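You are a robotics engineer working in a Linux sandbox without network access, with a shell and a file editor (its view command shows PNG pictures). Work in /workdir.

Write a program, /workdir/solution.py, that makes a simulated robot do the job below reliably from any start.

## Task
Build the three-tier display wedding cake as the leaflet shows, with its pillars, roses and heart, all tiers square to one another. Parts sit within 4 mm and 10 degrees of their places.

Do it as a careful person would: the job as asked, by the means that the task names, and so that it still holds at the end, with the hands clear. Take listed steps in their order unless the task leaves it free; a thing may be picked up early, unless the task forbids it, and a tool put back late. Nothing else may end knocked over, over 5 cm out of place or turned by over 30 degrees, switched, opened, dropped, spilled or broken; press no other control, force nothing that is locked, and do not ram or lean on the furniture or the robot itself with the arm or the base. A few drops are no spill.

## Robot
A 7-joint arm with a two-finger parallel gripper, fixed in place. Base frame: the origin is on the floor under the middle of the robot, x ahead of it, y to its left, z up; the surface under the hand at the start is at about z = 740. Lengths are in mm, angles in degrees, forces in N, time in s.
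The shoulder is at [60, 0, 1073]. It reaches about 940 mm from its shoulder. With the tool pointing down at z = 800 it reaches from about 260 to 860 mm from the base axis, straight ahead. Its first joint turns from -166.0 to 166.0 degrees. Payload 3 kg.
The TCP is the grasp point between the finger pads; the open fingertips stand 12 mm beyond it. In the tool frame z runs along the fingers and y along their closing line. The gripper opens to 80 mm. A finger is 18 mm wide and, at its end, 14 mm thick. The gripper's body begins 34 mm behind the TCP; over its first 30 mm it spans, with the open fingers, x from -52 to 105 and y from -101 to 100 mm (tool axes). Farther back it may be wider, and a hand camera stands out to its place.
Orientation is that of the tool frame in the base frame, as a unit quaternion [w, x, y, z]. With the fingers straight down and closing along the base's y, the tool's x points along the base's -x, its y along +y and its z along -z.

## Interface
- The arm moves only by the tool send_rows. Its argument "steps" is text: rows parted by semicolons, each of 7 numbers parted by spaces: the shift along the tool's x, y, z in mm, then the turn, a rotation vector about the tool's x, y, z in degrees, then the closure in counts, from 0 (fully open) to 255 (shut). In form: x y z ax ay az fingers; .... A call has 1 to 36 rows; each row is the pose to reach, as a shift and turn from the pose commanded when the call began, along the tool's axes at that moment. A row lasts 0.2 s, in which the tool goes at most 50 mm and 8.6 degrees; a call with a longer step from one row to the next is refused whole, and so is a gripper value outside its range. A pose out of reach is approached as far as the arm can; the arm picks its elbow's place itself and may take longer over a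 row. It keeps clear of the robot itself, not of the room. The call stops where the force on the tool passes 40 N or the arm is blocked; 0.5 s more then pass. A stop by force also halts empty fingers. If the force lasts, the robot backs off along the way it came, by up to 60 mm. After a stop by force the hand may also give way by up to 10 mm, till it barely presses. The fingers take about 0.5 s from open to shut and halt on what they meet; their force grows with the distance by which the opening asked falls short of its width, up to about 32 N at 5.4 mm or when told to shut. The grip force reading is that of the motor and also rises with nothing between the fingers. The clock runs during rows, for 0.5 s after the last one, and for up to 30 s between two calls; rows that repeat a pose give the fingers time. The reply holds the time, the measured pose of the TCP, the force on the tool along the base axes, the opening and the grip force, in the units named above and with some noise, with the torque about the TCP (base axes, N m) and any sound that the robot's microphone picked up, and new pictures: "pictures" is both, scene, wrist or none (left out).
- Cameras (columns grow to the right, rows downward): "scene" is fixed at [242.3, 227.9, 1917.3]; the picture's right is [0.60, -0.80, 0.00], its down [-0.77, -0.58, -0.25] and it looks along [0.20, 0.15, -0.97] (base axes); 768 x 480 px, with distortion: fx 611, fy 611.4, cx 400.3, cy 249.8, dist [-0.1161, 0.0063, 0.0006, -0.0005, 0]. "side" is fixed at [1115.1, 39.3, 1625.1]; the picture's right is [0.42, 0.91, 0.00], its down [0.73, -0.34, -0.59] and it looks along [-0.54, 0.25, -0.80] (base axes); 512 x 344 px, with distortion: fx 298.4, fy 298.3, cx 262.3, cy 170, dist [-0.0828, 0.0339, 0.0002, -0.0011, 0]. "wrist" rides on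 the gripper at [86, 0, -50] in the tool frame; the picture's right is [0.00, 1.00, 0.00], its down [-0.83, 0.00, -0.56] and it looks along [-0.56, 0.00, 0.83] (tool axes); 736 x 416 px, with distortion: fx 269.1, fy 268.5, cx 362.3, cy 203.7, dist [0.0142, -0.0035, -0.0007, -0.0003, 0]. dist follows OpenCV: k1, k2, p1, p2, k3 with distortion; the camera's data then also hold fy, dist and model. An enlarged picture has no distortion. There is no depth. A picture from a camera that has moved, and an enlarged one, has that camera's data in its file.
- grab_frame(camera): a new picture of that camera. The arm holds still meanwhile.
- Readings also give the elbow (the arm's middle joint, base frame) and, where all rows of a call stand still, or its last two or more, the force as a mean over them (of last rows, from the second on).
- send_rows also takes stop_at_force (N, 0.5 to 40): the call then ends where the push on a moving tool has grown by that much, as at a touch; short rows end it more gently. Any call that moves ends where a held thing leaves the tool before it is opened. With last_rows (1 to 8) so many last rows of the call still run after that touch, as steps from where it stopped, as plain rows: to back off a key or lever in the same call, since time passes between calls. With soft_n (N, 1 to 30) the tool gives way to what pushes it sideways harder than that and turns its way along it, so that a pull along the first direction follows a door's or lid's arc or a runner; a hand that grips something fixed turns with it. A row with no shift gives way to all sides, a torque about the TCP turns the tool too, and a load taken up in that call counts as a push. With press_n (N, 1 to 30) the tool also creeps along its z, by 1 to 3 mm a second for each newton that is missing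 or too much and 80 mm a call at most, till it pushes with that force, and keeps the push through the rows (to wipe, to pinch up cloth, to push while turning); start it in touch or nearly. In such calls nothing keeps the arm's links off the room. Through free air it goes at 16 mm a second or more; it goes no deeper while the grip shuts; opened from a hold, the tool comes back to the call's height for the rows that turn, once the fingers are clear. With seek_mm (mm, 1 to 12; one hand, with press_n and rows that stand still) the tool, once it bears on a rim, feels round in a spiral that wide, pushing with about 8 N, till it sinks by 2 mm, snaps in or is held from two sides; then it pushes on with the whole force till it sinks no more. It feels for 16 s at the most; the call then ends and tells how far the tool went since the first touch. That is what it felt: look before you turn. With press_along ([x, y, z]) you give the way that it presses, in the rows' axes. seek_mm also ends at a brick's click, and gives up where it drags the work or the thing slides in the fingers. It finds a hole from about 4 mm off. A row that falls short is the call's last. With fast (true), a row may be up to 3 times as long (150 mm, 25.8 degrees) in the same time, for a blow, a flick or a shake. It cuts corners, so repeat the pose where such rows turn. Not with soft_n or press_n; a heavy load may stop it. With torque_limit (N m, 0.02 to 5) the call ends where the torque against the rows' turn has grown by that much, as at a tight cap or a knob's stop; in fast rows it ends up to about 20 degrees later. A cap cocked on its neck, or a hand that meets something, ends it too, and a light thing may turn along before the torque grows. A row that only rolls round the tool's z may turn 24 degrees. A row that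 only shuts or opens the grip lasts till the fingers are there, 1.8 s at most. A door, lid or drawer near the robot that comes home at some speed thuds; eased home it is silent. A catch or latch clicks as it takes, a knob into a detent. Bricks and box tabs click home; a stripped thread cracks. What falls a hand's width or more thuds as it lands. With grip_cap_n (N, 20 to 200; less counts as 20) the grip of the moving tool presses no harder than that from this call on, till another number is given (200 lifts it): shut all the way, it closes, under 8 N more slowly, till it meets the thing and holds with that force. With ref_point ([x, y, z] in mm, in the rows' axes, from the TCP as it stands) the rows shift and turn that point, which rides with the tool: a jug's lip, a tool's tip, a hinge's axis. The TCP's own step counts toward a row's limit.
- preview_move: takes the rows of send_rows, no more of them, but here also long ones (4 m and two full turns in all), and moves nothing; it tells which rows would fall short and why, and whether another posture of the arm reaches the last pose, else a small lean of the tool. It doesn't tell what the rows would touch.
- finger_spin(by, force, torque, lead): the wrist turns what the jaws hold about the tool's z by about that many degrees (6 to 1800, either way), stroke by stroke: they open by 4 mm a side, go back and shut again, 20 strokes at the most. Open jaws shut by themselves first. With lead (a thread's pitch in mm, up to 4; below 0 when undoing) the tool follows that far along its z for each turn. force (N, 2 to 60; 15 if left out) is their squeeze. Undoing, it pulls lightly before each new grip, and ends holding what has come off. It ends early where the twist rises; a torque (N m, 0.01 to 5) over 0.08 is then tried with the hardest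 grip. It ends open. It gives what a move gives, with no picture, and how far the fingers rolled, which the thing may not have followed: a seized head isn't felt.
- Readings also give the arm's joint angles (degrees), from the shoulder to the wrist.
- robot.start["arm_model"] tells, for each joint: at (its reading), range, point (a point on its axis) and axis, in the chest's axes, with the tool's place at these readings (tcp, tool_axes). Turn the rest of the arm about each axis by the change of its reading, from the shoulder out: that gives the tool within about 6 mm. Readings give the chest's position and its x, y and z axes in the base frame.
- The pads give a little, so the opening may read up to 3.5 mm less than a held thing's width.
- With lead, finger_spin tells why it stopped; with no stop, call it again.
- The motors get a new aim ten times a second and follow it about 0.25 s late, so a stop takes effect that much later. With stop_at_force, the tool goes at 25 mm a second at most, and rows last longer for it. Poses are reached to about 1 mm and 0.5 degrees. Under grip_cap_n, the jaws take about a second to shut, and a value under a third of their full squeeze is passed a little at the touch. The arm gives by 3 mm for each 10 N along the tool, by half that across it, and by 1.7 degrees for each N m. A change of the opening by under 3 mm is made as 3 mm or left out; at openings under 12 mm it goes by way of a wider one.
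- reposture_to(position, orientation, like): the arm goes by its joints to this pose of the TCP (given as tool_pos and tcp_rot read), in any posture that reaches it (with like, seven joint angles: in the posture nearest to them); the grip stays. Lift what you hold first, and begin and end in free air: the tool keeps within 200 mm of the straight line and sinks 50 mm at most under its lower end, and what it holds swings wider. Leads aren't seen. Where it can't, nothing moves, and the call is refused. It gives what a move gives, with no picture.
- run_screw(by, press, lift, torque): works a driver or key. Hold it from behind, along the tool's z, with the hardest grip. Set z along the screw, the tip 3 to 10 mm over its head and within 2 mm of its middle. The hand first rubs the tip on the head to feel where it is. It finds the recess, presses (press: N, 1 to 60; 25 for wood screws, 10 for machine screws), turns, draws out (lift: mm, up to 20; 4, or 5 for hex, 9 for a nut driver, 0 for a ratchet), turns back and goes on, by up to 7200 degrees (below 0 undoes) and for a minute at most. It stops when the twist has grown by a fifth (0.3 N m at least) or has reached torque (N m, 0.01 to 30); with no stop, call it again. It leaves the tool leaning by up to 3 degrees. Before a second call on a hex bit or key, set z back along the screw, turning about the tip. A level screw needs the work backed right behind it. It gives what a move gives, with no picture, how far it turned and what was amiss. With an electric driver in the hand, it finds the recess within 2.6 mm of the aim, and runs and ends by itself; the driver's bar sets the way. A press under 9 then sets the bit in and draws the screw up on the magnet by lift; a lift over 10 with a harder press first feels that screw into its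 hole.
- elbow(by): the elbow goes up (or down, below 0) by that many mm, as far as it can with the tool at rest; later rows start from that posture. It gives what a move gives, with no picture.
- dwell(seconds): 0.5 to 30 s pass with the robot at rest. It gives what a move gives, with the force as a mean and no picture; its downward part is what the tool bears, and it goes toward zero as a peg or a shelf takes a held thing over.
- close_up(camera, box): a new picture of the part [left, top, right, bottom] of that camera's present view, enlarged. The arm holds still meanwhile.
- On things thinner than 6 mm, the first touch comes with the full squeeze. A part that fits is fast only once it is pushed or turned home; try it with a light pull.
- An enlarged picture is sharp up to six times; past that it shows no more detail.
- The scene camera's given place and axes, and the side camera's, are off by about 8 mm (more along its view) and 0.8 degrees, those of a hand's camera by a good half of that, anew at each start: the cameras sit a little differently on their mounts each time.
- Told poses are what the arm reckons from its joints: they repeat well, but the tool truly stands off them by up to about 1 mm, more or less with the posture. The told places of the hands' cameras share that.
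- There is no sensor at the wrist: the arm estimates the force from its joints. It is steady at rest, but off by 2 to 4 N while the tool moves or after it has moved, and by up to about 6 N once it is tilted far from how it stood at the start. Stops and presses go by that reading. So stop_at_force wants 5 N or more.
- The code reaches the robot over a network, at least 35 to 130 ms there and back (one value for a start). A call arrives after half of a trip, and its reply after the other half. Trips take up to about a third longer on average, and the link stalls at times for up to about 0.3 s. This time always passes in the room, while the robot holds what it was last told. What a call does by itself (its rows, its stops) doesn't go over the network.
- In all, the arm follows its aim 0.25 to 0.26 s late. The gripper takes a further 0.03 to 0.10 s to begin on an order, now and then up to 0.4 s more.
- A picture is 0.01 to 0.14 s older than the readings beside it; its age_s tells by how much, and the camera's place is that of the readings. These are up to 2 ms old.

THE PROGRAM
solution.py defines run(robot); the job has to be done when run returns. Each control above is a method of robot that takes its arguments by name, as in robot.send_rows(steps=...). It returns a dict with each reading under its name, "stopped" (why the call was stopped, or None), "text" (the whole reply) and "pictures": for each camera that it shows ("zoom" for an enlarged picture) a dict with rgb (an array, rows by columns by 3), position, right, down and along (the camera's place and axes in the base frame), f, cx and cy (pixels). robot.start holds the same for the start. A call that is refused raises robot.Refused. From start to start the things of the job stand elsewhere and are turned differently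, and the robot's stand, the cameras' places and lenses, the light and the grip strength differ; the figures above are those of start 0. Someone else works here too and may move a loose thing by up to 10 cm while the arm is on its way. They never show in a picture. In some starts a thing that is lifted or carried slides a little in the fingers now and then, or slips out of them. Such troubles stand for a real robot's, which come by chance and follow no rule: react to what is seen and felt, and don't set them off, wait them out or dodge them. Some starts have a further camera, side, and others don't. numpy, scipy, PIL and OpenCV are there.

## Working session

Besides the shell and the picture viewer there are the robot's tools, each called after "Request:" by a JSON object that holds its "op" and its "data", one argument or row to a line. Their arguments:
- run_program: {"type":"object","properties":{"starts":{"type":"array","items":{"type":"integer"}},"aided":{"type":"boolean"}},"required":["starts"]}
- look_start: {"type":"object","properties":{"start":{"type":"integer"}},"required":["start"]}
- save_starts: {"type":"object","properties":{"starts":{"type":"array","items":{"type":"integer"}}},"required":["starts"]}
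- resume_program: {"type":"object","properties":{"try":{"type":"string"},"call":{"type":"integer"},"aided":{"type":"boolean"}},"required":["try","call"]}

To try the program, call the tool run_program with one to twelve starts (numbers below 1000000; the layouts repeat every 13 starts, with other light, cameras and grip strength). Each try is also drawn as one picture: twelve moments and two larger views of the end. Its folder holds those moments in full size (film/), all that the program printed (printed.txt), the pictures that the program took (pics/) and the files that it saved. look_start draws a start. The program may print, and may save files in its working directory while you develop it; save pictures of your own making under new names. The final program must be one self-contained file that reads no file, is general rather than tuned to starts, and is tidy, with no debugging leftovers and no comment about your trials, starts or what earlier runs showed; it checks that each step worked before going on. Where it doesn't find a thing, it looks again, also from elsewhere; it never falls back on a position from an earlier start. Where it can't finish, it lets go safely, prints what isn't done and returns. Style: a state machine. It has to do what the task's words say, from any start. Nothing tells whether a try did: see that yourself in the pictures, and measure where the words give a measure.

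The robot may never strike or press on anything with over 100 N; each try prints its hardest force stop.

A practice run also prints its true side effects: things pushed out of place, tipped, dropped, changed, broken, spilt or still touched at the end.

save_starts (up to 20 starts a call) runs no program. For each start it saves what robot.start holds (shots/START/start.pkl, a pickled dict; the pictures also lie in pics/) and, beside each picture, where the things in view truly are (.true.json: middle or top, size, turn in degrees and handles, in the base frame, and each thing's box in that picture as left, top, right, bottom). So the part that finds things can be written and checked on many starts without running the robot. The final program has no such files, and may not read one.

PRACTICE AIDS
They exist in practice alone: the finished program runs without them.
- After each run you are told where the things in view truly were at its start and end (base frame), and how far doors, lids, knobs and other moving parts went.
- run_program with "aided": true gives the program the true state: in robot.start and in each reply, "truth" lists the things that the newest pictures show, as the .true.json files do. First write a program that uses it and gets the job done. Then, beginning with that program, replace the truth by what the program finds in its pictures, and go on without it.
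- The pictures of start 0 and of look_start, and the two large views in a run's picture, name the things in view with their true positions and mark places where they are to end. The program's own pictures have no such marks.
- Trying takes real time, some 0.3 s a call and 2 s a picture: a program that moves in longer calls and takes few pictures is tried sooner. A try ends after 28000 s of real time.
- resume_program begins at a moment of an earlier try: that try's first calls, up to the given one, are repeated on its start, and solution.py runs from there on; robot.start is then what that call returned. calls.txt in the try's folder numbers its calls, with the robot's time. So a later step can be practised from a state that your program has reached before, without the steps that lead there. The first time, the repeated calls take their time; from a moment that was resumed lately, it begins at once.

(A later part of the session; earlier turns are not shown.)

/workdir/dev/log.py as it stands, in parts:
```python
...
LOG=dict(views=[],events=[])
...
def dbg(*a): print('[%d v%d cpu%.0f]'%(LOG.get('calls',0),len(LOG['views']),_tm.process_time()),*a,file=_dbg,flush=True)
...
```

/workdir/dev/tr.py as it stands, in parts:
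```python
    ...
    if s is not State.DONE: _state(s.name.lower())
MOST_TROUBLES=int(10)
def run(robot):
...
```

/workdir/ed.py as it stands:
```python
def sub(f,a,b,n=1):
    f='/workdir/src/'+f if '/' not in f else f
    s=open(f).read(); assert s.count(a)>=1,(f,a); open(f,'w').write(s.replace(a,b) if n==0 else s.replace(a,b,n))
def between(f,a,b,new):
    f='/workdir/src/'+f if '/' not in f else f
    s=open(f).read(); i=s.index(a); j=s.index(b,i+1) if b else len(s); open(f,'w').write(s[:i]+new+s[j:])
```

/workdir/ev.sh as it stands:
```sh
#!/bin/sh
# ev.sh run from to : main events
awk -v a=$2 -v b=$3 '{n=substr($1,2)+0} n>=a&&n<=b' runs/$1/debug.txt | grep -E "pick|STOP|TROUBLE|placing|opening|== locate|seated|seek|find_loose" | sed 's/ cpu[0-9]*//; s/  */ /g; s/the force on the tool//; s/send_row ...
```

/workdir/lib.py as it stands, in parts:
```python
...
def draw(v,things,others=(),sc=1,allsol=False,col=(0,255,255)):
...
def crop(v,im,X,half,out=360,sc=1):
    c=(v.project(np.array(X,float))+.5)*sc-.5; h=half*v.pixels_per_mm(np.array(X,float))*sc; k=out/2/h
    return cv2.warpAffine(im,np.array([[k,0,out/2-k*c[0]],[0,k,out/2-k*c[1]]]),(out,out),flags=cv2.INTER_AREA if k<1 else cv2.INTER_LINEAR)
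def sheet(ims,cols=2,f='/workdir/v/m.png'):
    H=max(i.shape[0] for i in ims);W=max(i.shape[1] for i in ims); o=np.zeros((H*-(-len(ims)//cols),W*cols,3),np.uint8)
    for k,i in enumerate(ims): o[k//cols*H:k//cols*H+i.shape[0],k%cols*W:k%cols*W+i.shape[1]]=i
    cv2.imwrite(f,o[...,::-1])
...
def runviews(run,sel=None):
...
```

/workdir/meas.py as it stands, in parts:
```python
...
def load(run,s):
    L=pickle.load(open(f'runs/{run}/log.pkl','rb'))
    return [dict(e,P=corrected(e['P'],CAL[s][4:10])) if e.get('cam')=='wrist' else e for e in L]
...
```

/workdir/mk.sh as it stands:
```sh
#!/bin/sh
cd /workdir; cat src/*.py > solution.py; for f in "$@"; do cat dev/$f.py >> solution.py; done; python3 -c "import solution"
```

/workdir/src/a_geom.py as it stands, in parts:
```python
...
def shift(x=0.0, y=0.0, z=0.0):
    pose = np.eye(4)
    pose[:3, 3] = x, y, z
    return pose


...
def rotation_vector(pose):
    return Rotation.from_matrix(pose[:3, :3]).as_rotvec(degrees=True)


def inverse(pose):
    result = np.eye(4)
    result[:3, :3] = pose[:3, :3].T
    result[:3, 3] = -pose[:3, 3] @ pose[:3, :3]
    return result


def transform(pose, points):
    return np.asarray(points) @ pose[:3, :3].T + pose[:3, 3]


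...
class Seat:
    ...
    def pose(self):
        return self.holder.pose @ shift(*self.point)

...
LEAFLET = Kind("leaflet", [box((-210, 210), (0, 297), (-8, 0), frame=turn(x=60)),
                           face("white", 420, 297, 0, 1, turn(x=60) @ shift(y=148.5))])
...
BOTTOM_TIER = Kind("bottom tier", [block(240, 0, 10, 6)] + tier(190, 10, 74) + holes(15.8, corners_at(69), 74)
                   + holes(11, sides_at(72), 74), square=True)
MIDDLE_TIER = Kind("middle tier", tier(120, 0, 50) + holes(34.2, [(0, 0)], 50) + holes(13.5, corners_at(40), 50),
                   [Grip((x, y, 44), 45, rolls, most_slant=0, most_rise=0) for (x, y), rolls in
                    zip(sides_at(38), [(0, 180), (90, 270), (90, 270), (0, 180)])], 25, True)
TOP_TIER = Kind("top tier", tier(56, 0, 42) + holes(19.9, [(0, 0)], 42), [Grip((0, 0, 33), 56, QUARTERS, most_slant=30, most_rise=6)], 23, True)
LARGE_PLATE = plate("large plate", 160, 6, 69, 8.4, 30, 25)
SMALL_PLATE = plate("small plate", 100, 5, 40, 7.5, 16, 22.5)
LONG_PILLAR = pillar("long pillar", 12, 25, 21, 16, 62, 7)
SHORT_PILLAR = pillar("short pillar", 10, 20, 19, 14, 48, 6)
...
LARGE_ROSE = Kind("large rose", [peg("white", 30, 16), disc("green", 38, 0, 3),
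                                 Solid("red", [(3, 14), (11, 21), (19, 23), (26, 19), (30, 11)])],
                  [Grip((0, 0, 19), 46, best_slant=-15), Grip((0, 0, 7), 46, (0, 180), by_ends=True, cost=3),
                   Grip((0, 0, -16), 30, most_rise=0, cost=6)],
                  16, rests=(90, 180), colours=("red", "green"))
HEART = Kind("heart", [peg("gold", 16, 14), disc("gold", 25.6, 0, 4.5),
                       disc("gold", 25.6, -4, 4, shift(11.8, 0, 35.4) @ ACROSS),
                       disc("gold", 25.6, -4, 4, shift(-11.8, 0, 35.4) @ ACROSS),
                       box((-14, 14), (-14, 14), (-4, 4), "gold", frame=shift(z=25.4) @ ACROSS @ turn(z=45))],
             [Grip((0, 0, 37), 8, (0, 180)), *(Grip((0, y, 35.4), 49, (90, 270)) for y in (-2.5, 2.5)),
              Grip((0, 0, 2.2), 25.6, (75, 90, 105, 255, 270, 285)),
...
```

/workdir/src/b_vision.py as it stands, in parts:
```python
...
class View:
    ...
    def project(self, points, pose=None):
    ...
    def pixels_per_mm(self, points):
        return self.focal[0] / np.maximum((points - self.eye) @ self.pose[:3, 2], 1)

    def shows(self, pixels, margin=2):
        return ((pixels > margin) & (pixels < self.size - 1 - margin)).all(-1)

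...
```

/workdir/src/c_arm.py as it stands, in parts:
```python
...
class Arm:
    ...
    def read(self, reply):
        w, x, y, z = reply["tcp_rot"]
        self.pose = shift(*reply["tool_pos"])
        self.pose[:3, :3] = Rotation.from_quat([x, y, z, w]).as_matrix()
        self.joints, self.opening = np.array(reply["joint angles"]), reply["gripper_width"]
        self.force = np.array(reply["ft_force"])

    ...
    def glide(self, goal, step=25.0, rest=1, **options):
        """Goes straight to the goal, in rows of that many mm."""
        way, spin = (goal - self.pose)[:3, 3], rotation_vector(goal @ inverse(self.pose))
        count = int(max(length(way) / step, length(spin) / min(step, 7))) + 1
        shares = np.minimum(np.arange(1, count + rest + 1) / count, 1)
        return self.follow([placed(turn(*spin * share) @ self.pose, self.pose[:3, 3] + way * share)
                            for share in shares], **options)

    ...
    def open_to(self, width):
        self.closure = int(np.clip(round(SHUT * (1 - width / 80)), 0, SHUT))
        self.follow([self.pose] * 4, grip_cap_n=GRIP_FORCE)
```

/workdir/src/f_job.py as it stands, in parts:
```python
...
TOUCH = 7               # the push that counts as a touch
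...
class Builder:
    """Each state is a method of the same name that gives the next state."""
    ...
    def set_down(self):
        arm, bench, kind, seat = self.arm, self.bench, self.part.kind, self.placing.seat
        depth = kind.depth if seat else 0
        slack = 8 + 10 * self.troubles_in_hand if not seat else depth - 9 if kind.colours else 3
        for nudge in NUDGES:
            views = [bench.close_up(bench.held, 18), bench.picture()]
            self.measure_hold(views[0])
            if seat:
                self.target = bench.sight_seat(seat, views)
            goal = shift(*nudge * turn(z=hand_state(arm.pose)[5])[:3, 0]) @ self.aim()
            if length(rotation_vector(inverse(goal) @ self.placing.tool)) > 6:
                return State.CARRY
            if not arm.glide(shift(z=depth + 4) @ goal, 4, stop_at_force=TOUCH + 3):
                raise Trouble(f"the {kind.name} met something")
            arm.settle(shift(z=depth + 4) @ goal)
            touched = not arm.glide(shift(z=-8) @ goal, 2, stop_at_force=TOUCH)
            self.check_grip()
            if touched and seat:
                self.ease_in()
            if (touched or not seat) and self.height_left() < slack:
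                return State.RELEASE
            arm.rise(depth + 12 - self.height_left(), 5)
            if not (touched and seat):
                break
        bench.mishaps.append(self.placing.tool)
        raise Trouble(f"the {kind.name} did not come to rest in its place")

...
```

```bash
cd /workdir && cat > t.py <<'EOF'
from ed import *
sub('f_job.py','touched = not arm.glide(shift(z=-8) @ goal, 2, stop_at_force=TOUCH)','touched = not arm.glide(shift(z=-8 if seat else -14) @ goal, 2, stop_at_force=TOUCH)')
EOF
python3 t.py
cat > dev/drop.py <<'EOF'

# practice only: let a part go in mid-carry, to exercise the recovery
_DK=[LONG_PILLAR,LARGE_PLATE,MIDDLE_TIER,LARGE_ROSE,SHORT_PILLAR,SMALL_PLATE,TOP_TIER,HEART]
_carry=Builder.carry
def _c(self):
    if 'drops' not in LOG:
        rng=LOG['rng']=np.random.default_rng(int(abs(self.bench.mount_error[0,3])*1e6))
        LOG['drops']=[_DK[i].name for i in rng.choice(len(_DK),3,replace=False)]
    if self.part.kind.name not in LOG['drops']: return _carry(self)
    arm=self.arm; real=arm.follow
    def follow(poses,**o):
        del arm.follow
        n=LOG['rng'].integers(1,len(poses)); LOG['drops'].remove(self.part.kind.name)
        steps=[inverse(arm.pose)@p for p in poses[:n][:36]]
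        rows=[" ".join(f"{v:.2f}" for v in (*s[:3,3],*rotation_vector(s))) for s in steps]
        arm.read(arm.robot.send_rows(steps=";".join(r+" 255" for r in rows)))
        dbg('DROP',self.part.kind.name,n,len(poses),arm.pose[:3,3]); print('DROP',self.part.kind.name,n,len(poses),arm.pose[:3,3].round())
        arm.open_to(min(arm.opening+25,80)); arm.follow([arm.pose]*4); arm.open_to(0)
        return False
    arm.follow=follow
    try: return _carry(self)
    finally: arm.__dict__.pop('follow',None)
Builder.carry=_c
EOF
sed -i 's/MOST_TROUBLES=int(10)/MOST_TROUBLES=int(9)/' dev/tr.py; ./mk.sh log tr drop; rm -f debug.txt
```

```text
(no output)
```

Request:
{"op": "run_program", "data": {
  "starts": [3,16,29,5,7,8]
}}

```text
start 3: the program ran to its end; ended at 696 s after 408 calls; force stops 0; side effects: none; picture: runs/023_start3/film.png
truly, at the start (base frame, mm): bottom tier middle [355.0, 475.0, 777.0], turned -49.0 degrees; small sugar rose middle [-21.0, 626.0, 773.0], turned -40.0 degrees; long pillar middle [103.0, 773.0, 795.0], turned -40.0 degrees; short pillar middle [62.0, 724.0, 790.0], turned -40.0 degrees; small sugar rose middle [28.0, 585.0, 773.0], turned -40.0 degrees; long pillar middle [152.0, 732.0, 795.0], turned -40.0 degrees; short pillar middle [111.0, 683.0, 790.0], turned -40.0 degrees; small sugar rose middle [77.0, 544.0, 773.0], turned -40.0 degrees; long pillar middle [201.0, 690.0, 795.0], turned -40.0 degrees; short pillar middle [160.0, 642.0, 790.0], turned -40.0 degrees; small sugar rose middle [126.0, 502.0, 773.0], turned -40.0 degrees; long pillar middle [250.0, 649.0, 795.0], turned -40.0 degrees; short pillar middle [209.0, 600.0, 790.0], turned -40.0 degrees; large separator plate middle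 [676.0, 250.0, 763.0], turned 47.0 degrees; middle tier middle [424.0, 208.0, 773.0], turned 48.0 degrees; large sugar rose middle [60.0, 642.0, 779.0], turned -40.0 degrees
truly, at the end (base frame, mm): bottom tier middle [355.0, 475.0, 777.0], turned -49.0 degrees; small sugar rose middle [300.0, 428.0, 815.0], turned -81.0 degrees; long pillar middle [362.0, 572.0, 837.0], turned -58.0 degrees; short pillar middle [62.0, 724.0, 790.0], turned -40.0 degrees; small sugar rose middle [307.0, 530.0, 815.0], turned -48.0 degrees; long pillar middle [452.0, 468.0, 837.0], turned -74.0 degrees; short pillar middle [111.0, 683.0, 790.0], turned -40.0 degrees; small sugar rose middle [409.0, 523.0, 815.0], turned -62.0 degrees; long pillar middle [257.0, 482.0, 837.0], turned -57.0 degrees; short pillar middle [160.0, 641.0, 790.0], turned -40.0 degrees; small sugar rose middle [402.0, 420.0, 815.0], turned -49.0 degrees; long pillar middle [347.0, 377.0, 837.0], turned -69.0 degrees; short pillar middle [209.0, 600.0, 790.0], turned -40.0 degrees; large separator plate middle [354.0, 475.0, 891.0], turned 41.0 degrees; middle tier middle [355.0, 475.0, 907.0], turned 41.0 degrees; large sugar rose middle [60.0, 642.0, 779.0], turned -40.0 degrees
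DROP middle tier 14 16 [380. 447. 968.]
carry: the arm was stopped on its way
choose: no middle tier was found
choose: no middle tier was found
choose: no middle tier was found
choose: no middle tier was found
choose: no middle tier was found
choose: no middle tier was found
choose: no middle tier was found
choose: no middle tier was found
Not done: middle tier, large rose, short pillar, small plate, top tier, heart

start 16: the program ran to its end; ended at 1542 s after 853 calls; force stops 0; side effects: none; picture: runs/023_start16/film.png
truly, at the start (base frame, mm): bottom tier middle [355.0, 475.0, 777.0], turned -49.0 degrees; small sugar rose middle [-21.0, 626.0, 773.0], turned -40.0 degrees; long pillar middle [103.0, 773.0, 795.0], turned -40.0 degrees; short pillar middle [62.0, 724.0, 790.0], turned -40.0 degrees; small sugar rose middle [28.0, 585.0, 773.0], turned -40.0 degrees; long pillar middle [152.0, 732.0, 795.0], turned -40.0 degrees; short pillar middle [111.0, 683.0, 790.0], turned -40.0 degrees; small sugar rose middle [77.0, 544.0, 773.0], turned -40.0 degrees; long pillar middle [201.0, 690.0, 795.0], turned -40.0 degrees; short pillar middle [160.0, 642.0, 790.0], turned -40.0 degrees; small sugar rose middle [126.0, 502.0, 773.0], turned -40.0 degrees; long pillar middle [250.0, 649.0, 795.0], turned -40.0 degrees; short pillar middle [209.0, 600.0, 790.0], turned -40.0 degrees; large separator plate middle [676.0, 250.0, 763.0], turned 47.0 degrees; middle tier middle [424.0, 208.0, 773.0], turned 48.0 degrees; large sugar rose middle [60.0, 642.0, 779.0], turned -40.0 degrees
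truly, at the end (base frame, mm): bottom tier middle [355.0, 475.0, 777.0], turned -49.0 degrees; small sugar rose middle [300.0, 428.0, 815.0], turned -77.0 degrees; long pillar middle [362.0, 572.0, 837.0], turned -73.0 degrees; short pillar middle [415.0, 627.0, 779.0], turned -63.0 degrees; small sugar rose middle [408.0, 522.0, 815.0], turned -38.0 degrees; long pillar middle [452.0, 468.0, 837.0], turned -76.0 degrees; short pillar middle [360.0, 530.0, 950.0], turned -69.0 degrees; small sugar rose middle [307.0, 530.0, 815.0], turned -66.0 degrees; long pillar middle [257.0, 482.0, 837.0], turned -59.0 degrees; short pillar middle [299.0, 478.0, 950.0], turned -69.0 degrees; small sugar rose middle [401.0, 420.0, 815.0], turned -54.0 degrees; long pillar middle [348.0, 377.0, 837.0], turned -74.0 degrees; short pillar middle [352.0, 418.0, 950.0], turned -102.0 degrees; large separator plate middle [355.0, 475.0, 891.0], turned 41.0 degrees; middle tier middle [356.0, 474.0, 907.0], turned 41.0 degrees; large sugar rose middle [355.0, 474.0, 939.0], turned -111.0 degrees
DROP large rose 9 19 [228. 622. 913.]
carry: the arm was stopped on its way
DROP short pillar 12 19 [415. 627. 990.]
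carry: the arm was stopped on its way
choose: no short pillar was found
choose: no short pillar was found
choose: no short pillar was found
approach: the short pillar has moved
choose: no short pillar was found
choose: no short pillar was found
approach: the short pillar has moved
Not done: short pillar, small plate, top tier, heart

start 29: the program ran to its end; ended at 886 s after 505 calls; force stops 0; side effects: none; picture: runs/023_start29/film.png
truly, at the start (base frame, mm): bottom tier middle [355.0, 475.0, 777.0], turned -49.0 degrees; small sugar rose middle [-21.0, 626.0, 773.0], turned -40.0 degrees; long pillar middle [103.0, 773.0, 795.0], turned -40.0 degrees; short pillar middle [62.0, 724.0, 790.0], turned -40.0 degrees; small sugar rose middle [28.0, 585.0, 773.0], turned -40.0 degrees; long pillar middle [152.0, 732.0, 795.0], turned -40.0 degrees; short pillar middle [111.0, 683.0, 790.0], turned -40.0 degrees; small sugar rose middle [77.0, 544.0, 773.0], turned -40.0 degrees; long pillar middle [201.0, 690.0, 795.0], turned -40.0 degrees; short pillar middle [160.0, 642.0, 790.0], turned -40.0 degrees; small sugar rose middle [126.0, 502.0, 773.0], turned -40.0 degrees; long pillar middle [250.0, 649.0, 795.0], turned -40.0 degrees; short pillar middle [209.0, 600.0, 790.0], turned -40.0 degrees; large separator plate middle [676.0, 250.0, 763.0], turned 47.0 degrees; middle tier middle [424.0, 208.0, 773.0], turned 48.0 degrees; large sugar rose middle [60.0, 642.0, 779.0], turned -40.0 degrees
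truly, at the end (base frame, mm): bottom tier middle [355.0, 475.0, 777.0], turned -49.0 degrees; small sugar rose middle [300.0, 427.0, 815.0], turned -77.0 degrees; long pillar middle [361.0, 573.0, 837.0], turned -63.0 degrees; short pillar middle [62.0, 724.0, 790.0], turned -40.0 degrees; small sugar rose middle [402.0, 421.0, 815.0], turned 161.0 degrees; long pillar middle [452.0, 468.0, 837.0], turned -80.0 degrees; short pillar middle [111.0, 683.0, 790.0], turned -40.0 degrees; small sugar rose middle [409.0, 522.0, 815.0], turned -56.0 degrees; long pillar middle [257.0, 482.0, 837.0], turned -65.0 degrees; short pillar middle [160.0, 641.0, 790.0], turned -40.0 degrees; small sugar rose middle [307.0, 530.0, 815.0], turned -40.0 degrees; long pillar middle [347.0, 378.0, 837.0], turned -70.0 degrees; short pillar middle [208.0, 600.0, 790.0], turned -40.0 degrees; large separator plate middle [354.0, 475.0, 891.0], turned 41.0 degrees; middle tier middle [377.0, 455.0, 925.0], turned 41.0 degrees; large sugar rose middle [59.0, 642.0, 779.0], turned -40.0 degrees
carry: the arm was stopped on its way
locate: the large plate is no longer where it was
DROP middle tier 13 16 [403. 425. 967.]
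carry: the arm was stopped on its way
choose: no middle tier was found
choose: no middle tier was found
choose: no middle tier was found
choose: no middle tier was found
choose: no middle tier was found
choose: no middle tier was found
Not done: middle tier, large rose, short pillar, small plate, top tier, heart

start 5: the program ran to its end; ended at 1185 s after 690 calls; force stops 0; side effects: none; picture: runs/023_start5/film.png
truly, at the start (base frame, mm): bottom tier middle [415.0, 330.0, 777.0], turned -45.0 degrees; small sugar rose middle [51.0, 509.0, 773.0], turned -48.0 degrees; long pillar middle [193.0, 638.0, 795.0], turned -48.0 degrees; short pillar middle [146.0, 595.0, 790.0], turned -48.0 degrees; small sugar rose middle [40.0, 622.0, 761.0], turned -118.0 degrees; long pillar middle [236.0, 591.0, 795.0], turned -48.0 degrees; short pillar middle [189.0, 548.0, 790.0], turned -48.0 degrees; small sugar rose middle [138.0, 414.0, 773.0], turned -48.0 degrees; long pillar middle [279.0, 544.0, 795.0], turned -48.0 degrees; short pillar middle [232.0, 500.0, 790.0], turned -48.0 degrees; small sugar rose middle [181.0, 367.0, 773.0], turned -48.0 degrees; long pillar middle [322.0, 496.0, 795.0], turned -48.0 degrees; short pillar middle [275.0, 453.0, 790.0], turned -48.0 degrees; large separator plate middle [721.0, 86.0, 763.0], turned -43.0 degrees; middle tier middle [501.0, 45.0, 773.0], turned -23.0 degrees; large sugar rose middle [133.0, 514.0, 779.0], turned -48.0 degrees
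truly, at the end (base frame, mm): bottom tier middle [415.0, 330.0, 777.0], turned -45.0 degrees; small sugar rose middle [466.0, 279.0, 815.0], turned -101.0 degrees; long pillar middle [415.0, 428.0, 837.0], turned -84.0 degrees; short pillar middle [415.0, 386.0, 950.0], turned -77.0 degrees; small sugar rose middle [365.0, 279.0, 815.0], turned -120.0 degrees; long pillar middle [318.0, 330.0, 837.0], turned -67.0 degrees; short pillar middle [357.0, 329.0, 951.0], turned -78.0 degrees; small sugar rose middle [364.0, 381.0, 815.0], turned -68.0 degrees; long pillar middle [415.0, 232.0, 837.0], turned -79.0 degrees; short pillar middle [414.0, 272.0, 951.0], turned -81.0 degrees; small sugar rose middle [466.0, 381.0, 815.0], turned -61.0 degrees; long pillar middle [512.0, 330.0, 837.0], turned -100.0 degrees; short pillar middle [472.0, 330.0, 951.0], turned -112.0 degrees; large separator plate middle [416.0, 330.0, 891.0], turned -45.0 degrees; middle tier middle [415.0, 330.0, 907.0], turned 45.0 degrees; large sugar rose middle [415.0, 330.0, 939.0], turned -19.0 degrees
DROP long pillar 6 14 [318. 574. 905.]
carry: the arm was stopped on its way
DROP small plate 24 27 [ 440.  349. 1023.]
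carry: the arm was stopped on its way
choose: no small plate was found
choose: no small plate was found
choose: no small plate was found
choose: no small plate was found
choose: no small plate was found
choose: no small plate was found
choose: no small plate was found
Not done: small plate, top tier, heart

start 7: the program ran to its end; ended at 1374 s after 767 calls; force stops 0; side effects: none; picture: runs/023_start7/film.png
truly, at the start (base frame, mm): bottom tier middle [456.0, 435.0, 777.0], turned -45.0 degrees; small sugar rose middle [105.0, 634.0, 773.0], turned -46.0 degrees; long pillar middle [242.0, 768.0, 795.0], turned -46.0 degrees; short pillar middle [196.0, 723.0, 790.0], turned -46.0 degrees; small sugar rose middle [150.0, 588.0, 773.0], turned -46.0 degrees; long pillar middle [287.0, 722.0, 795.0], turned -46.0 degrees; short pillar middle [241.0, 677.0, 790.0], turned -46.0 degrees; small sugar rose middle [81.0, 785.0, 757.0], turned 51.0 degrees; long pillar middle [332.0, 676.0, 795.0], turned -46.0 degrees; short pillar middle [286.0, 632.0, 790.0], turned -46.0 degrees; small sugar rose middle [274.0, 456.0, 756.0], turned -134.0 degrees; long pillar middle [376.0, 631.0, 795.0], turned -46.0 degrees; short pillar middle [331.0, 586.0, 790.0], turned -46.0 degrees; large separator plate middle [803.0, 202.0, 763.0], turned -44.0 degrees; middle tier middle [540.0, 217.0, 773.0], turned -72.0 degrees; large sugar rose middle [186.0, 642.0, 779.0], turned -46.0 degrees
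truly, at the end (base frame, mm): bottom tier middle [456.0, 435.0, 777.0], turned -45.0 degrees; small sugar rose middle [507.0, 485.0, 815.0], turned -88.0 degrees; long pillar middle [456.0, 533.0, 837.0], turned -77.0 degrees; short pillar middle [455.0, 490.0, 950.0], turned -83.0 degrees; small sugar rose middle [405.0, 383.0, 815.0], turned -55.0 degrees; long pillar middle [358.0, 435.0, 837.0], turned -67.0 degrees; short pillar middle [399.0, 433.0, 950.0], turned -77.0 degrees; small sugar rose middle [506.0, 384.0, 815.0], turned -90.0 degrees; long pillar middle [456.0, 337.0, 837.0], turned -79.0 degrees; short pillar middle [512.0, 433.0, 950.0], turned -59.0 degrees; small sugar rose middle [405.0, 485.0, 815.0], turned 120.0 degrees; long pillar middle [553.0, 435.0, 837.0], turned -67.0 degrees; short pillar middle [455.0, 377.0, 950.0], turned -65.0 degrees; large separator plate middle [455.0, 434.0, 891.0], turned -45.0 degrees; middle tier middle [455.0, 433.0, 907.0], turned -44.0 degrees; large sugar rose middle [455.0, 434.0, 939.0], turned -26.0 degrees
DROP large plate 3 18 [804. 248. 798.]
carry: the arm was stopped on its way
DROP middle tier 3 18 [574. 212. 870.]
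carry: the arm was stopped on its way
DROP top tier 14 18 [ 523.  454. 1056.]
carry: the arm was stopped on its way
choose: no top tier was found
choose: no top tier was found
choose: no top tier was found
choose: no top tier was found
choose: no top tier was found
choose: no top tier was found
Not done: top tier, heart

start 8: the program ran to its end; ended at 1550 s after 889 calls; force stops 0; side effects: none; picture: runs/023_start8/film.png
truly, at the start (base frame, mm): bottom tier middle [403.0, 331.0, 777.0], turned -41.0 degrees; small sugar rose middle [1.0, 631.0, 757.0], turned -126.0 degrees; long pillar middle [198.0, 652.0, 795.0], turned -45.0 degrees; short pillar middle [153.0, 607.0, 790.0], turned -45.0 degrees; small sugar rose middle [107.0, 471.0, 773.0], turned -45.0 degrees; long pillar middle [243.0, 607.0, 795.0], turned -45.0 degrees; short pillar middle [198.0, 561.0, 790.0], turned -45.0 degrees; small sugar rose middle [153.0, 426.0, 773.0], turned -45.0 degrees; long pillar middle [289.0, 561.0, 795.0], turned -45.0 degrees; short pillar middle [243.0, 516.0, 790.0], turned -45.0 degrees; small sugar rose middle [139.0, 310.0, 761.0], turned -28.0 degrees; long pillar middle [334.0, 516.0, 795.0], turned -45.0 degrees; short pillar middle [288.0, 471.0, 790.0], turned -45.0 degrees; large separator plate middle [752.0, 72.0, 763.0], turned -50.0 degrees; middle tier middle [516.0, 96.0, 773.0], turned -50.0 degrees; large sugar rose middle [144.0, 525.0, 779.0], turned -45.0 degrees
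truly, at the end (base frame, mm): bottom tier middle [403.0, 332.0, 777.0], turned -42.0 degrees; small sugar rose middle [355.0, 278.0, 815.0], turned -103.0 degrees; long pillar middle [397.0, 429.0, 837.0], turned -73.0 degrees; short pillar middle [345.0, 329.0, 950.0], turned -61.0 degrees; small sugar rose middle [349.0, 379.0, 815.0], turned -57.0 degrees; long pillar middle [500.0, 337.0, 837.0], turned -86.0 degrees; short pillar middle [405.0, 275.0, 950.0], turned -79.0 degrees; small sugar rose middle [457.0, 284.0, 815.0], turned -85.0 degrees; long pillar middle [305.0, 326.0, 837.0], turned -61.0 degrees; short pillar middle [459.0, 334.0, 950.0], turned -79.0 degrees; small sugar rose middle [450.0, 385.0, 815.0], turned 102.0 degrees; long pillar middle [408.0, 234.0, 837.0], turned -89.0 degrees; short pillar middle [399.0, 387.0, 950.0], turned 8.0 degrees; large separator plate middle [402.0, 331.0, 891.0], turned -42.0 degrees; middle tier middle [402.0, 331.0, 907.0], turned -42.0 degrees; large sugar rose middle [403.0, 331.0, 939.0], turned -120.0 degrees
set_down: the small rose did not come to rest in its place
DROP large rose 2 19 [144. 528. 880.]
carry: the arm was stopped on its way
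DROP short pillar 19 22 [ 429.  298. 1011.]
carry: the arm was stopped on its way
carry: the short pillar is not in the fingers
DROP small plate 23 24 [ 402.  330. 1023.]
carry: the arm was stopped on its way
choose: no small plate was found
choose: no small plate was found
choose: no small plate was found
choose: no small plate was found
Not done: small plate, top tier, heart
```

```bash
cd /workdir && cat > t.py <<'EOF'
from lib import *
ims=[]
for run in ['023_start3','023_start29','023_start5','023_start7','023_start8','023_start16']:
    LOG=pickle.load(open(f'runs/{run}/log.pkl','rb')); n=len(LOG['views'])
    vs,_=runviews(run,range(n-14,n))
    cake=[t for t in vs[-1].things if t.kind is BOTTOM_TIER][0]; X=transform(cake.pose,(0,0,190))
    if run.endswith('16'): X=np.array([415,627,779.])
    vs=[v for v in vs if v.shows(v.project(X),40)]
    vs.sort(key=lambda v:-v.pixels_per_mm(X))
    for v in vs[:2]: ims.append(crop(v,v.rgb,X,130,320))
sheet(ims,4)
EOF
python3 t.py
```

```text
(no output)
```

View /workdir/v/m.png

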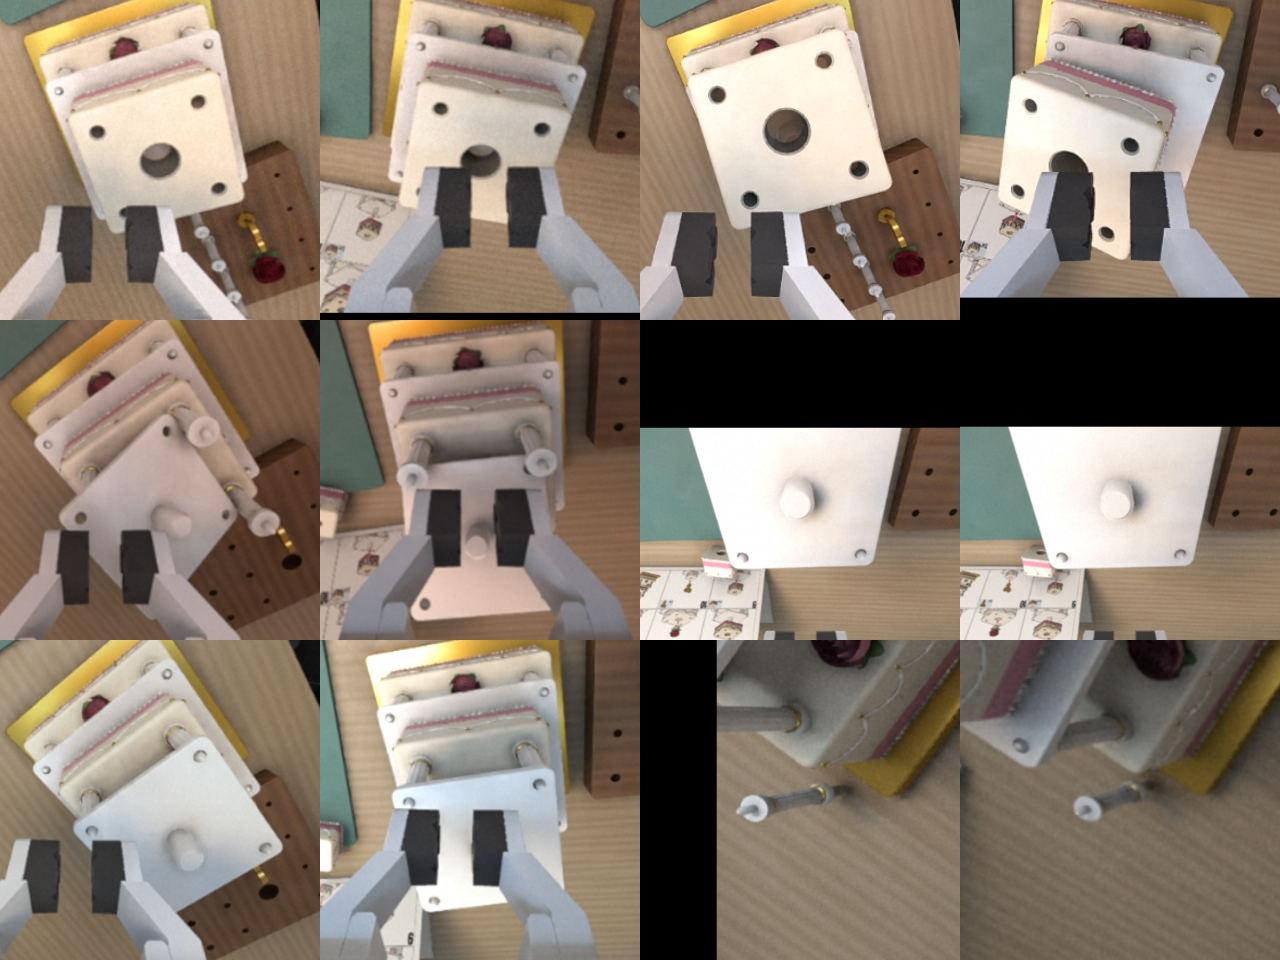

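```bash
cd /workdir && grep -nE "DROP|spots|inspect|find_loose|TROUBLE|pick|fit short" runs/023_start16/debug.txt | sed 's/ cpu[0-9]*//; s/  */ /g; s/\(\.[0-9]\)[0-9]*/\1/g; s/\[v[0-9][^]]*\]//' | awk -F: '/DROP short/{p=1} p' | cut -c1-190 | head -48; cat > t.py <<'EOF'
from lib import *
run='023_start7'
LOG=pickle.load(open(f'runs/{run}/log.pkl','rb')); n=len(LOG['views'])
vs,_=runviews(run,range(n-26,n)); X=np.array([680,520,765.])
vs=[v for v in vs if v.shows(v.project(X),30)]
vs.sort(key=lambda v:-v.pixels_per_mm(X))
sheet([crop(v,v.rgb,X,140,320) for v in vs[:8]],4)
EOF
python3 t.py
```

```text
412:[391 v109] DROP short pillar 12 19 [414.6 627.1 990.5]
413:[394 v109] TROUBLE Trouble('the arm was stopped on its way')
421:[417 v118] spots , short pillar,  -> [[702.8 681.2 749.4], [651.8 658.9 781.4], [895.8 292.6 781.4], [413.6 552.7 838.4], [674.5 675.7 764.4], [626.2 639.2 781.4], [416.8 623.4 781.4]]
422:[423 v121] find_loose short pillar, , .., [ 0.0 -0.1], [702.8 681.2 749.4] -> [[674.3 700.6 762.0] yaw 48.5 tilt 148.4, 0.2, 0.4]
423:[423 v121] inspect , short pillar, [702.8 681.2 749.4] -> None
424:[430 v124] find_loose short pillar, , .., [ 0.0 -0.1], [651.8 658.9 781.4] -> [[652.0 663.1 780.0] yaw 43.8 tilt 112.6, 0.6, 0.2]
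425:[430 v124] inspect , short pillar, [651.8 658.9 781.4] -> None
426:[436 v127] find_loose short pillar, , .., [ 0.0 -0.1], [895.8 292.6 781.4] -> [[884.6 303.4 792.6] yaw 40.2 tilt 138.3, 0.4, 0.1]
427:[436 v127] inspect , short pillar, [895.8 292.6 781.4] -> None
428:[442 v130] find_loose short pillar, , .., [ 0.0 -0.1], [413.6 552.7 838.4] -> [[394.3 549.3 812.2] yaw 142.1 tilt 34.2, 0.2, 0.2]
429:[442 v130] inspect , short pillar, [413.6 552.7 838.4] -> None
430:[449 v133] find_loose short pillar, , .., [ 0.0 -0.1], [674.5 675.7 764.4] -> [[651.2 661.8 788.0] yaw 40.2 tilt 137.6, 0.0, 0.5]
431:[449 v133] inspect , short pillar, [674.5 675.7 764.4] -> None
432:[455 v136] find_loose short pillar, , .., [ 0.0 -0.1], [626.2 639.2 781.4] -> [[623.4 634.1 800.8] yaw 48.4 tilt 150.7, 0.6, 0.2]
433:[455 v136] inspect , short pillar, [626.2 639.2 781.4] -> None
434:[461 v139] find_loose short pillar, , .., [ 0.0 -0.1], [416.8 623.4 781.4] -> [[414.6 626.4 759.7 ] yaw 71.9 tilt 0.1, 0.1, 0.7]
435:[461 v139] inspect , short pillar, [416.8 623.4 781.4] -> None
460:[461 v139] pick [111.7 682.2 817.2 -0.6 -0.2 83.6] cost 0.1 grip (0, 0, 45.5)
462:[465 v140] fit short pillar  share 0.9 d [-0.9 0.6 -0.7] [-0.1 0.2 -0.7]
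467:[470 v141] fit short pillar  hand share 0.8 d [-0.1 0.4 0.0] [0.5 0.1 0.1]
471:[473 v143] fit short pillar  hand share 0.8 d [-0.3 0.3 -0.3] [0.7 0.0 0.0]
478:[482 v144] fit short pillar  share 0.8 d [-0.2 -0.0 -0.4] [-0.4 0.1 0.4]
483:[482 v144] pick [160.4 640.4 817.6 -0.5 -0.2 83.7] cost 0.1 grip (0, 0, 45.5)
485:[485 v145] fit short pillar  share 0.9 d [-1.1 0.8 -1.0] [-0.0 0.2 0.1]
490:[494 v146] fit short pillar  hand share 0.9 d [-0.3 0.2 -1. ] [0.8 0.8 0.0]
494:[497 v148] fit short pillar  hand share 0.8 d [-0.4 0.5 -0.9] [0.8 1.2 0.0]
501:[506 v149] fit short pillar  share 0.7 d [-0.0 -0.1 -0.1] [-0.5 0.3 -0.6]
506:[506 v149] pick [209.1 598.7 818.0 -0.2 -0.4 82.3] cost 0.1 grip (0, 0, 45.5)
508:[509 v150] fit short pillar  share 0.8 d [-1.0 0.6 -0.9] [-0.0 0.4 -0.3]
513:[518 v151] fit short pillar  hand share 0.8 d [-0.4 0.6 -0.2] [ 0.7 0.3 -0.0]
517:[521 v153] fit short pillar  hand share 0.8 d [-0.4 0.8 -0.2] [ 0.7 1.4 -0.0]
524:[530 v154] fit short pillar  share 0.8 d [ 0.4 0.3 -0.5] [-0.0 0.1 0.4]
528:[530 v154] TROUBLE Trouble('no short pillar was found')
536:[550 v163] spots , short pillar,  -> [[651.8 670.2 781.4], [708.4 675.5 749.4], [890.2 292.7 781.4], [416.4 549.8 838.4], [677.4 684.2 764.4], [859.0 278.7 781.4], [416.8 623.4 781.4]]
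537:[557 v166] find_loose short pillar, , .., [ 0.0 -0.1], [651.8 670.2 781.4] -> [[622.5 629.7 784.4] yaw 23.0 tilt 72.6, 0.6, 0.2]
538:[557 v166] inspect , short pillar, [651.8 670.2 781.4] -> None
539:[563 v169] find_loose short pillar, , .., [ 0.0 -0.1], [708.4 675.5 749.4] -> [[686.5 712.8 770.9 ] yaw 10.7 tilt 141.8, 0.1, 0.2]
540:[563 v169] inspect , short pillar, [708.4 675.5 749.4] -> None
541:[569 v172] find_loose short pillar, , .., [ 0.0 -0.1], [890.2 292.7 781.4] -> [[866.8 295.5 769.5] yaw 36.3 tilt 30.4, 0.4, 0.2]
542:[569 v172] inspect , short pillar, [890.2 292.7 781.4] -> None
543:[575 v175] find_loose short pillar, , .., [ 0.0 -0.1], [416.4 549.8 838.4] -> [[377.8 565.4 806.2 ] yaw -61.1 tilt 37.6, 0.0, 0.1]
544:[575 v175] inspect , short pillar, [416.4 549.8 838.4] -> None
545:[581 v178] find_loose short pillar, , .., [ 0.0 -0.1], [677.4 684.2 764.4] -> [[644.6 657.1 755.0] yaw 34.4 tilt 26.8, 0.1, 0.5]
546:[581 v178] inspect , short pillar, [677.4 684.2 764.4] -> None
547:[587 v181] find_loose short pillar, , .., [ 0.0 -0.1], [859.0 278.7 781.4] -> [[829.9 281.3 763.7] yaw 41.5 tilt 67.6, 0.8, 0.1]
548:[587 v181] inspect , short pillar, [859.0 278.7 781.4] -> None
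549:[594 v184] find_loose short pillar, , .., [ 0.0 -0.1], [416.8 623.4 781.4] -> [[414.6 626.3 759.8] yaw 68.1 tilt 0.2, 0.1, 0.7]
550:[594 v184] inspect , short pillar, [416.8 623.4 781.4] -> None
```

View /workdir/v/m.png

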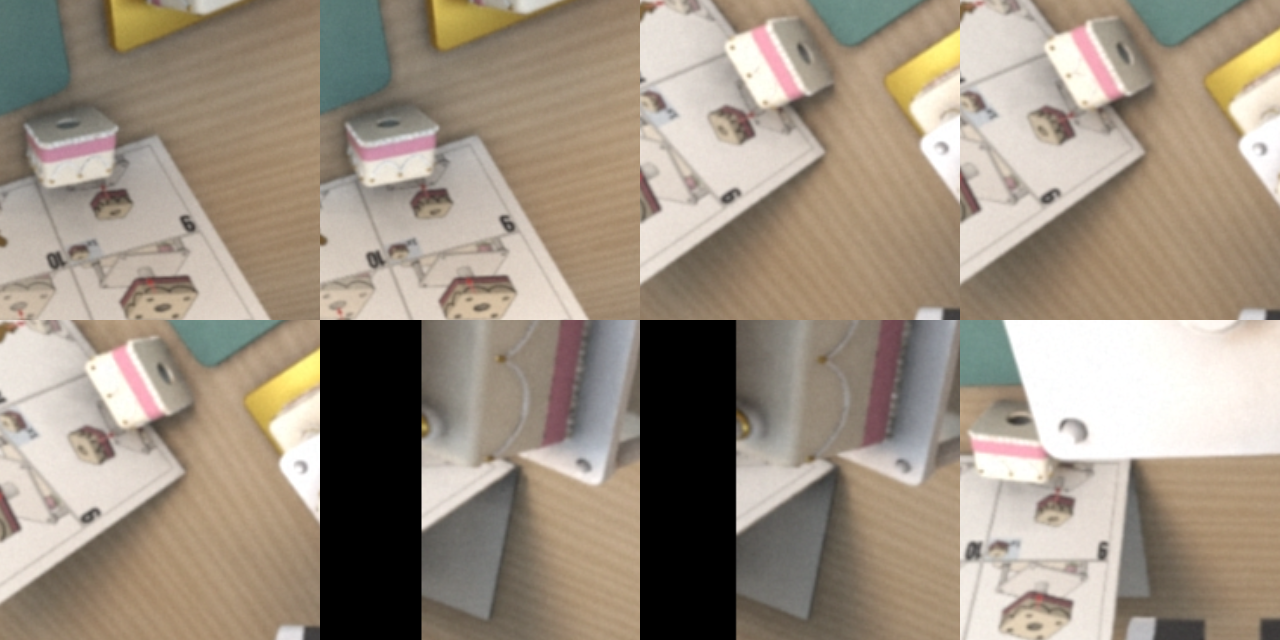

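```bash
cd /workdir && cat > t.py <<'EOF'
from lib import *
vs,_=runviews('023_start16',range(109,115))
ims=[]
for v in vs[:6]:
    im=draw(v,[t for t in v.things if t.kind is LEAFLET],allsol=True)
    for s in [[702.8,681.2,749.4],[651.8,658.9,781.4],[895.8,292.6,781.4],[413.6,552.7,838.4],[626.2,639.2,781.4],[416.8,623.4,781.4]]:
        cv2.circle(im,tuple(np.int32(v.project(np.array(s)))),5,(255,0,0),1)
    ims.append(cv2.resize(im,None,fx=.8,fy=.8,interpolation=cv2.INTER_AREA))
sheet(ims,2)
EOF
python3 t.py
```

```text
(no output)
```

View /workdir/v/m.png

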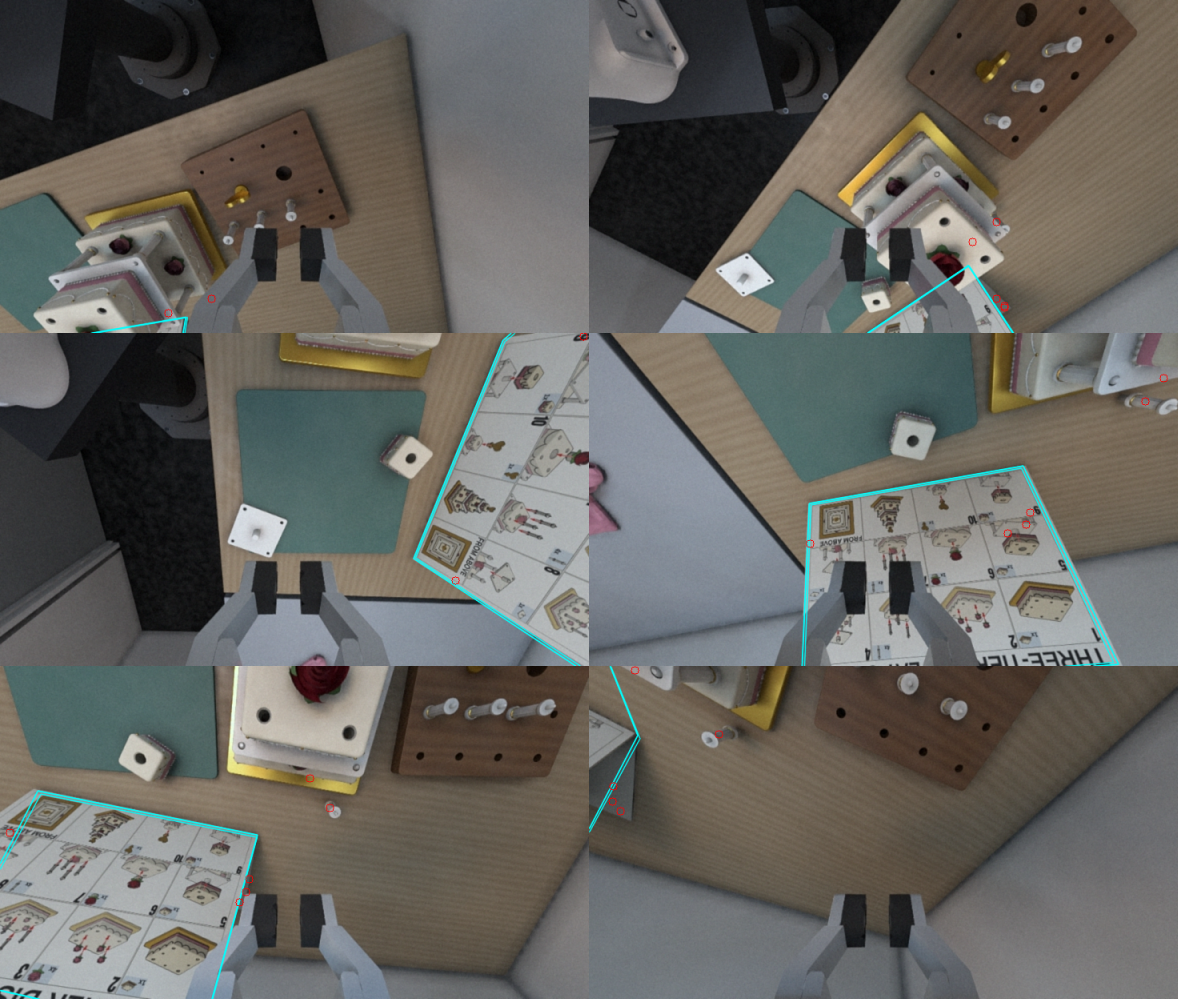

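```bash
cd /workdir && grep -nE -B7 "has moved" runs/023_start16/debug.txt | sed 's/ cpu[0-9]*//; s/  */ /g; s/\(\.[0-9][0-9]\)[0-9]*/\1/g' | cut -c1-170; grep -E -A12 "DROP short" runs/023_start8/debug.txt | head -3| cut -c1-200;  ./ev.sh 023_start8 560 700 | head -20
```

```text
650-[689 v223] == foresee 
651-[689 v223] == choose 
652-[689 v223] == locate <short pillar [211.1 602.28 772.27] yaw -38.9 tilt 1.9>
653-[689 v223] pick [210.61 600.87 817.74 1.77 -0.61 85.95] cost 0.1 grip (0, 0, 45.5)
654-[689 v223] == approach 
655-[693 v224] fit short pillar [v223] share 0.42 d [ 0.13 -0.07 -0.18] [-0.02 0.05 0.35]
656-[693 v224] confirm , <short pillar [211.1 602.28 772.27] yaw -38.9 tilt 1.9>, [v223], [2, 2, 0.70, 0.70, 0.70, 3] -> False
657:[693 v224] TROUBLE Trouble('the short pillar has moved')
--
779-[848 v293] == foresee 
780-[848 v293] == choose 
781-[848 v293] == locate <short pillar [ 61.51 727.8 771.91] yaw -40.9 tilt 1.8>
782-[848 v293] pick [ 62.15 726.51 817.39 1.62 0.8 86.22] cost 0.1 grip (0, 0, 45.5)
783-[848 v293] == approach 
784-[852 v294] fit short pillar [v293] share 0.37 d [ 0.21 0.2 -0.06] [-0.22 -0.3 -0.25]
785-[852 v294] confirm , <short pillar [ 61.51 727.8 771.91] yaw -40.9 tilt 1.8>, [v293], [2, 2, 0.70, 0.70, 0.70, 3] -> False
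786:[852 v294] TROUBLE Trouble('the short pillar has moved')
[608 v169 cpu118] DROP short pillar 19 22 [ 428.7  298.2 1011.4]
[611 v169 cpu118]    TROUBLE Trouble('the arm was stopped on its way')
[611 v169 cpu118] == recover 
[561 v159] pick [145.7 516.2 799.5 6.2 -3.5 119.1] cost 0.8 grip (0, 0, 19)
[571 v160] opening 45.2 hold [-6.2 0.1 18.0] [ 0.3 -0.0 -0.9]
[574 v161] placing [402.6 333.0 951.7 -10.9 16.3 32.9] cost 1.6 seat(middle tier,(0, 0, 50))
[581 v163] STOP  row 12:  touch [403.7, 332.6, 953.1] [1.1, 0.5, 1.9]
[584 v164] seated [ 1.7 1.5 -0.1] 0.1
[593 v167] == locate <short pillar [153.8 607.1 772.0] yaw -42.8 tilt 0.5>
[593 v167] pick [153.6 607.5 817.5 -0.5 -0.1 76.2 ] cost 0.0 grip (0, 0, 45.5)
[604 v168] opening 18.0 hold [ 0.8 0.1 45.3] [-0.0 -0. -1. ]
[611 v169] TROUBLE Trouble('the arm was stopped on its way')
[612 v169] STOP  row 2: the held thing left the tool; the commanded pose is [428.5, 298.4, 1020.8] [0.7, 0.4, -2.1]
[630 v175] TROUBLE Trouble('the short pillar is not in the fingers')
[663 v187] find_loose short pillar,  [[566.4 264.3 749.5] yaw -28.5 tilt 79.7, 0.6, 0.8]
[663 v187] == locate <short pillar [566.4 264.3 749.5] yaw -28.5 tilt 79.7>
[669 v190] pick [610.8 259.1 766.2 1.0 9.5 -6.3] cost 2.8 grip (0, 0, 45.5)
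[679 v191] opening 17.7 hold [41.1 0.1 24.8] [-0.9 -0. -0.3]
[682 v192] placing [579.8 106.0 766.8 0. 20.3 0.1] cost 3.1 None
[687 v194] STOP  row 6:  touch [579.7, 105.8, 766.2] [-0.3, 1.7, 1.9]
[696 v197] == locate <short pillar [198.7 561.5 772.3] yaw -50.5 tilt 0.5>
[696 v197] pick [198.6 561.9 817.8 -0.4 -0.1 65.9] cost 0.1 grip (0, 0, 45.5)
```

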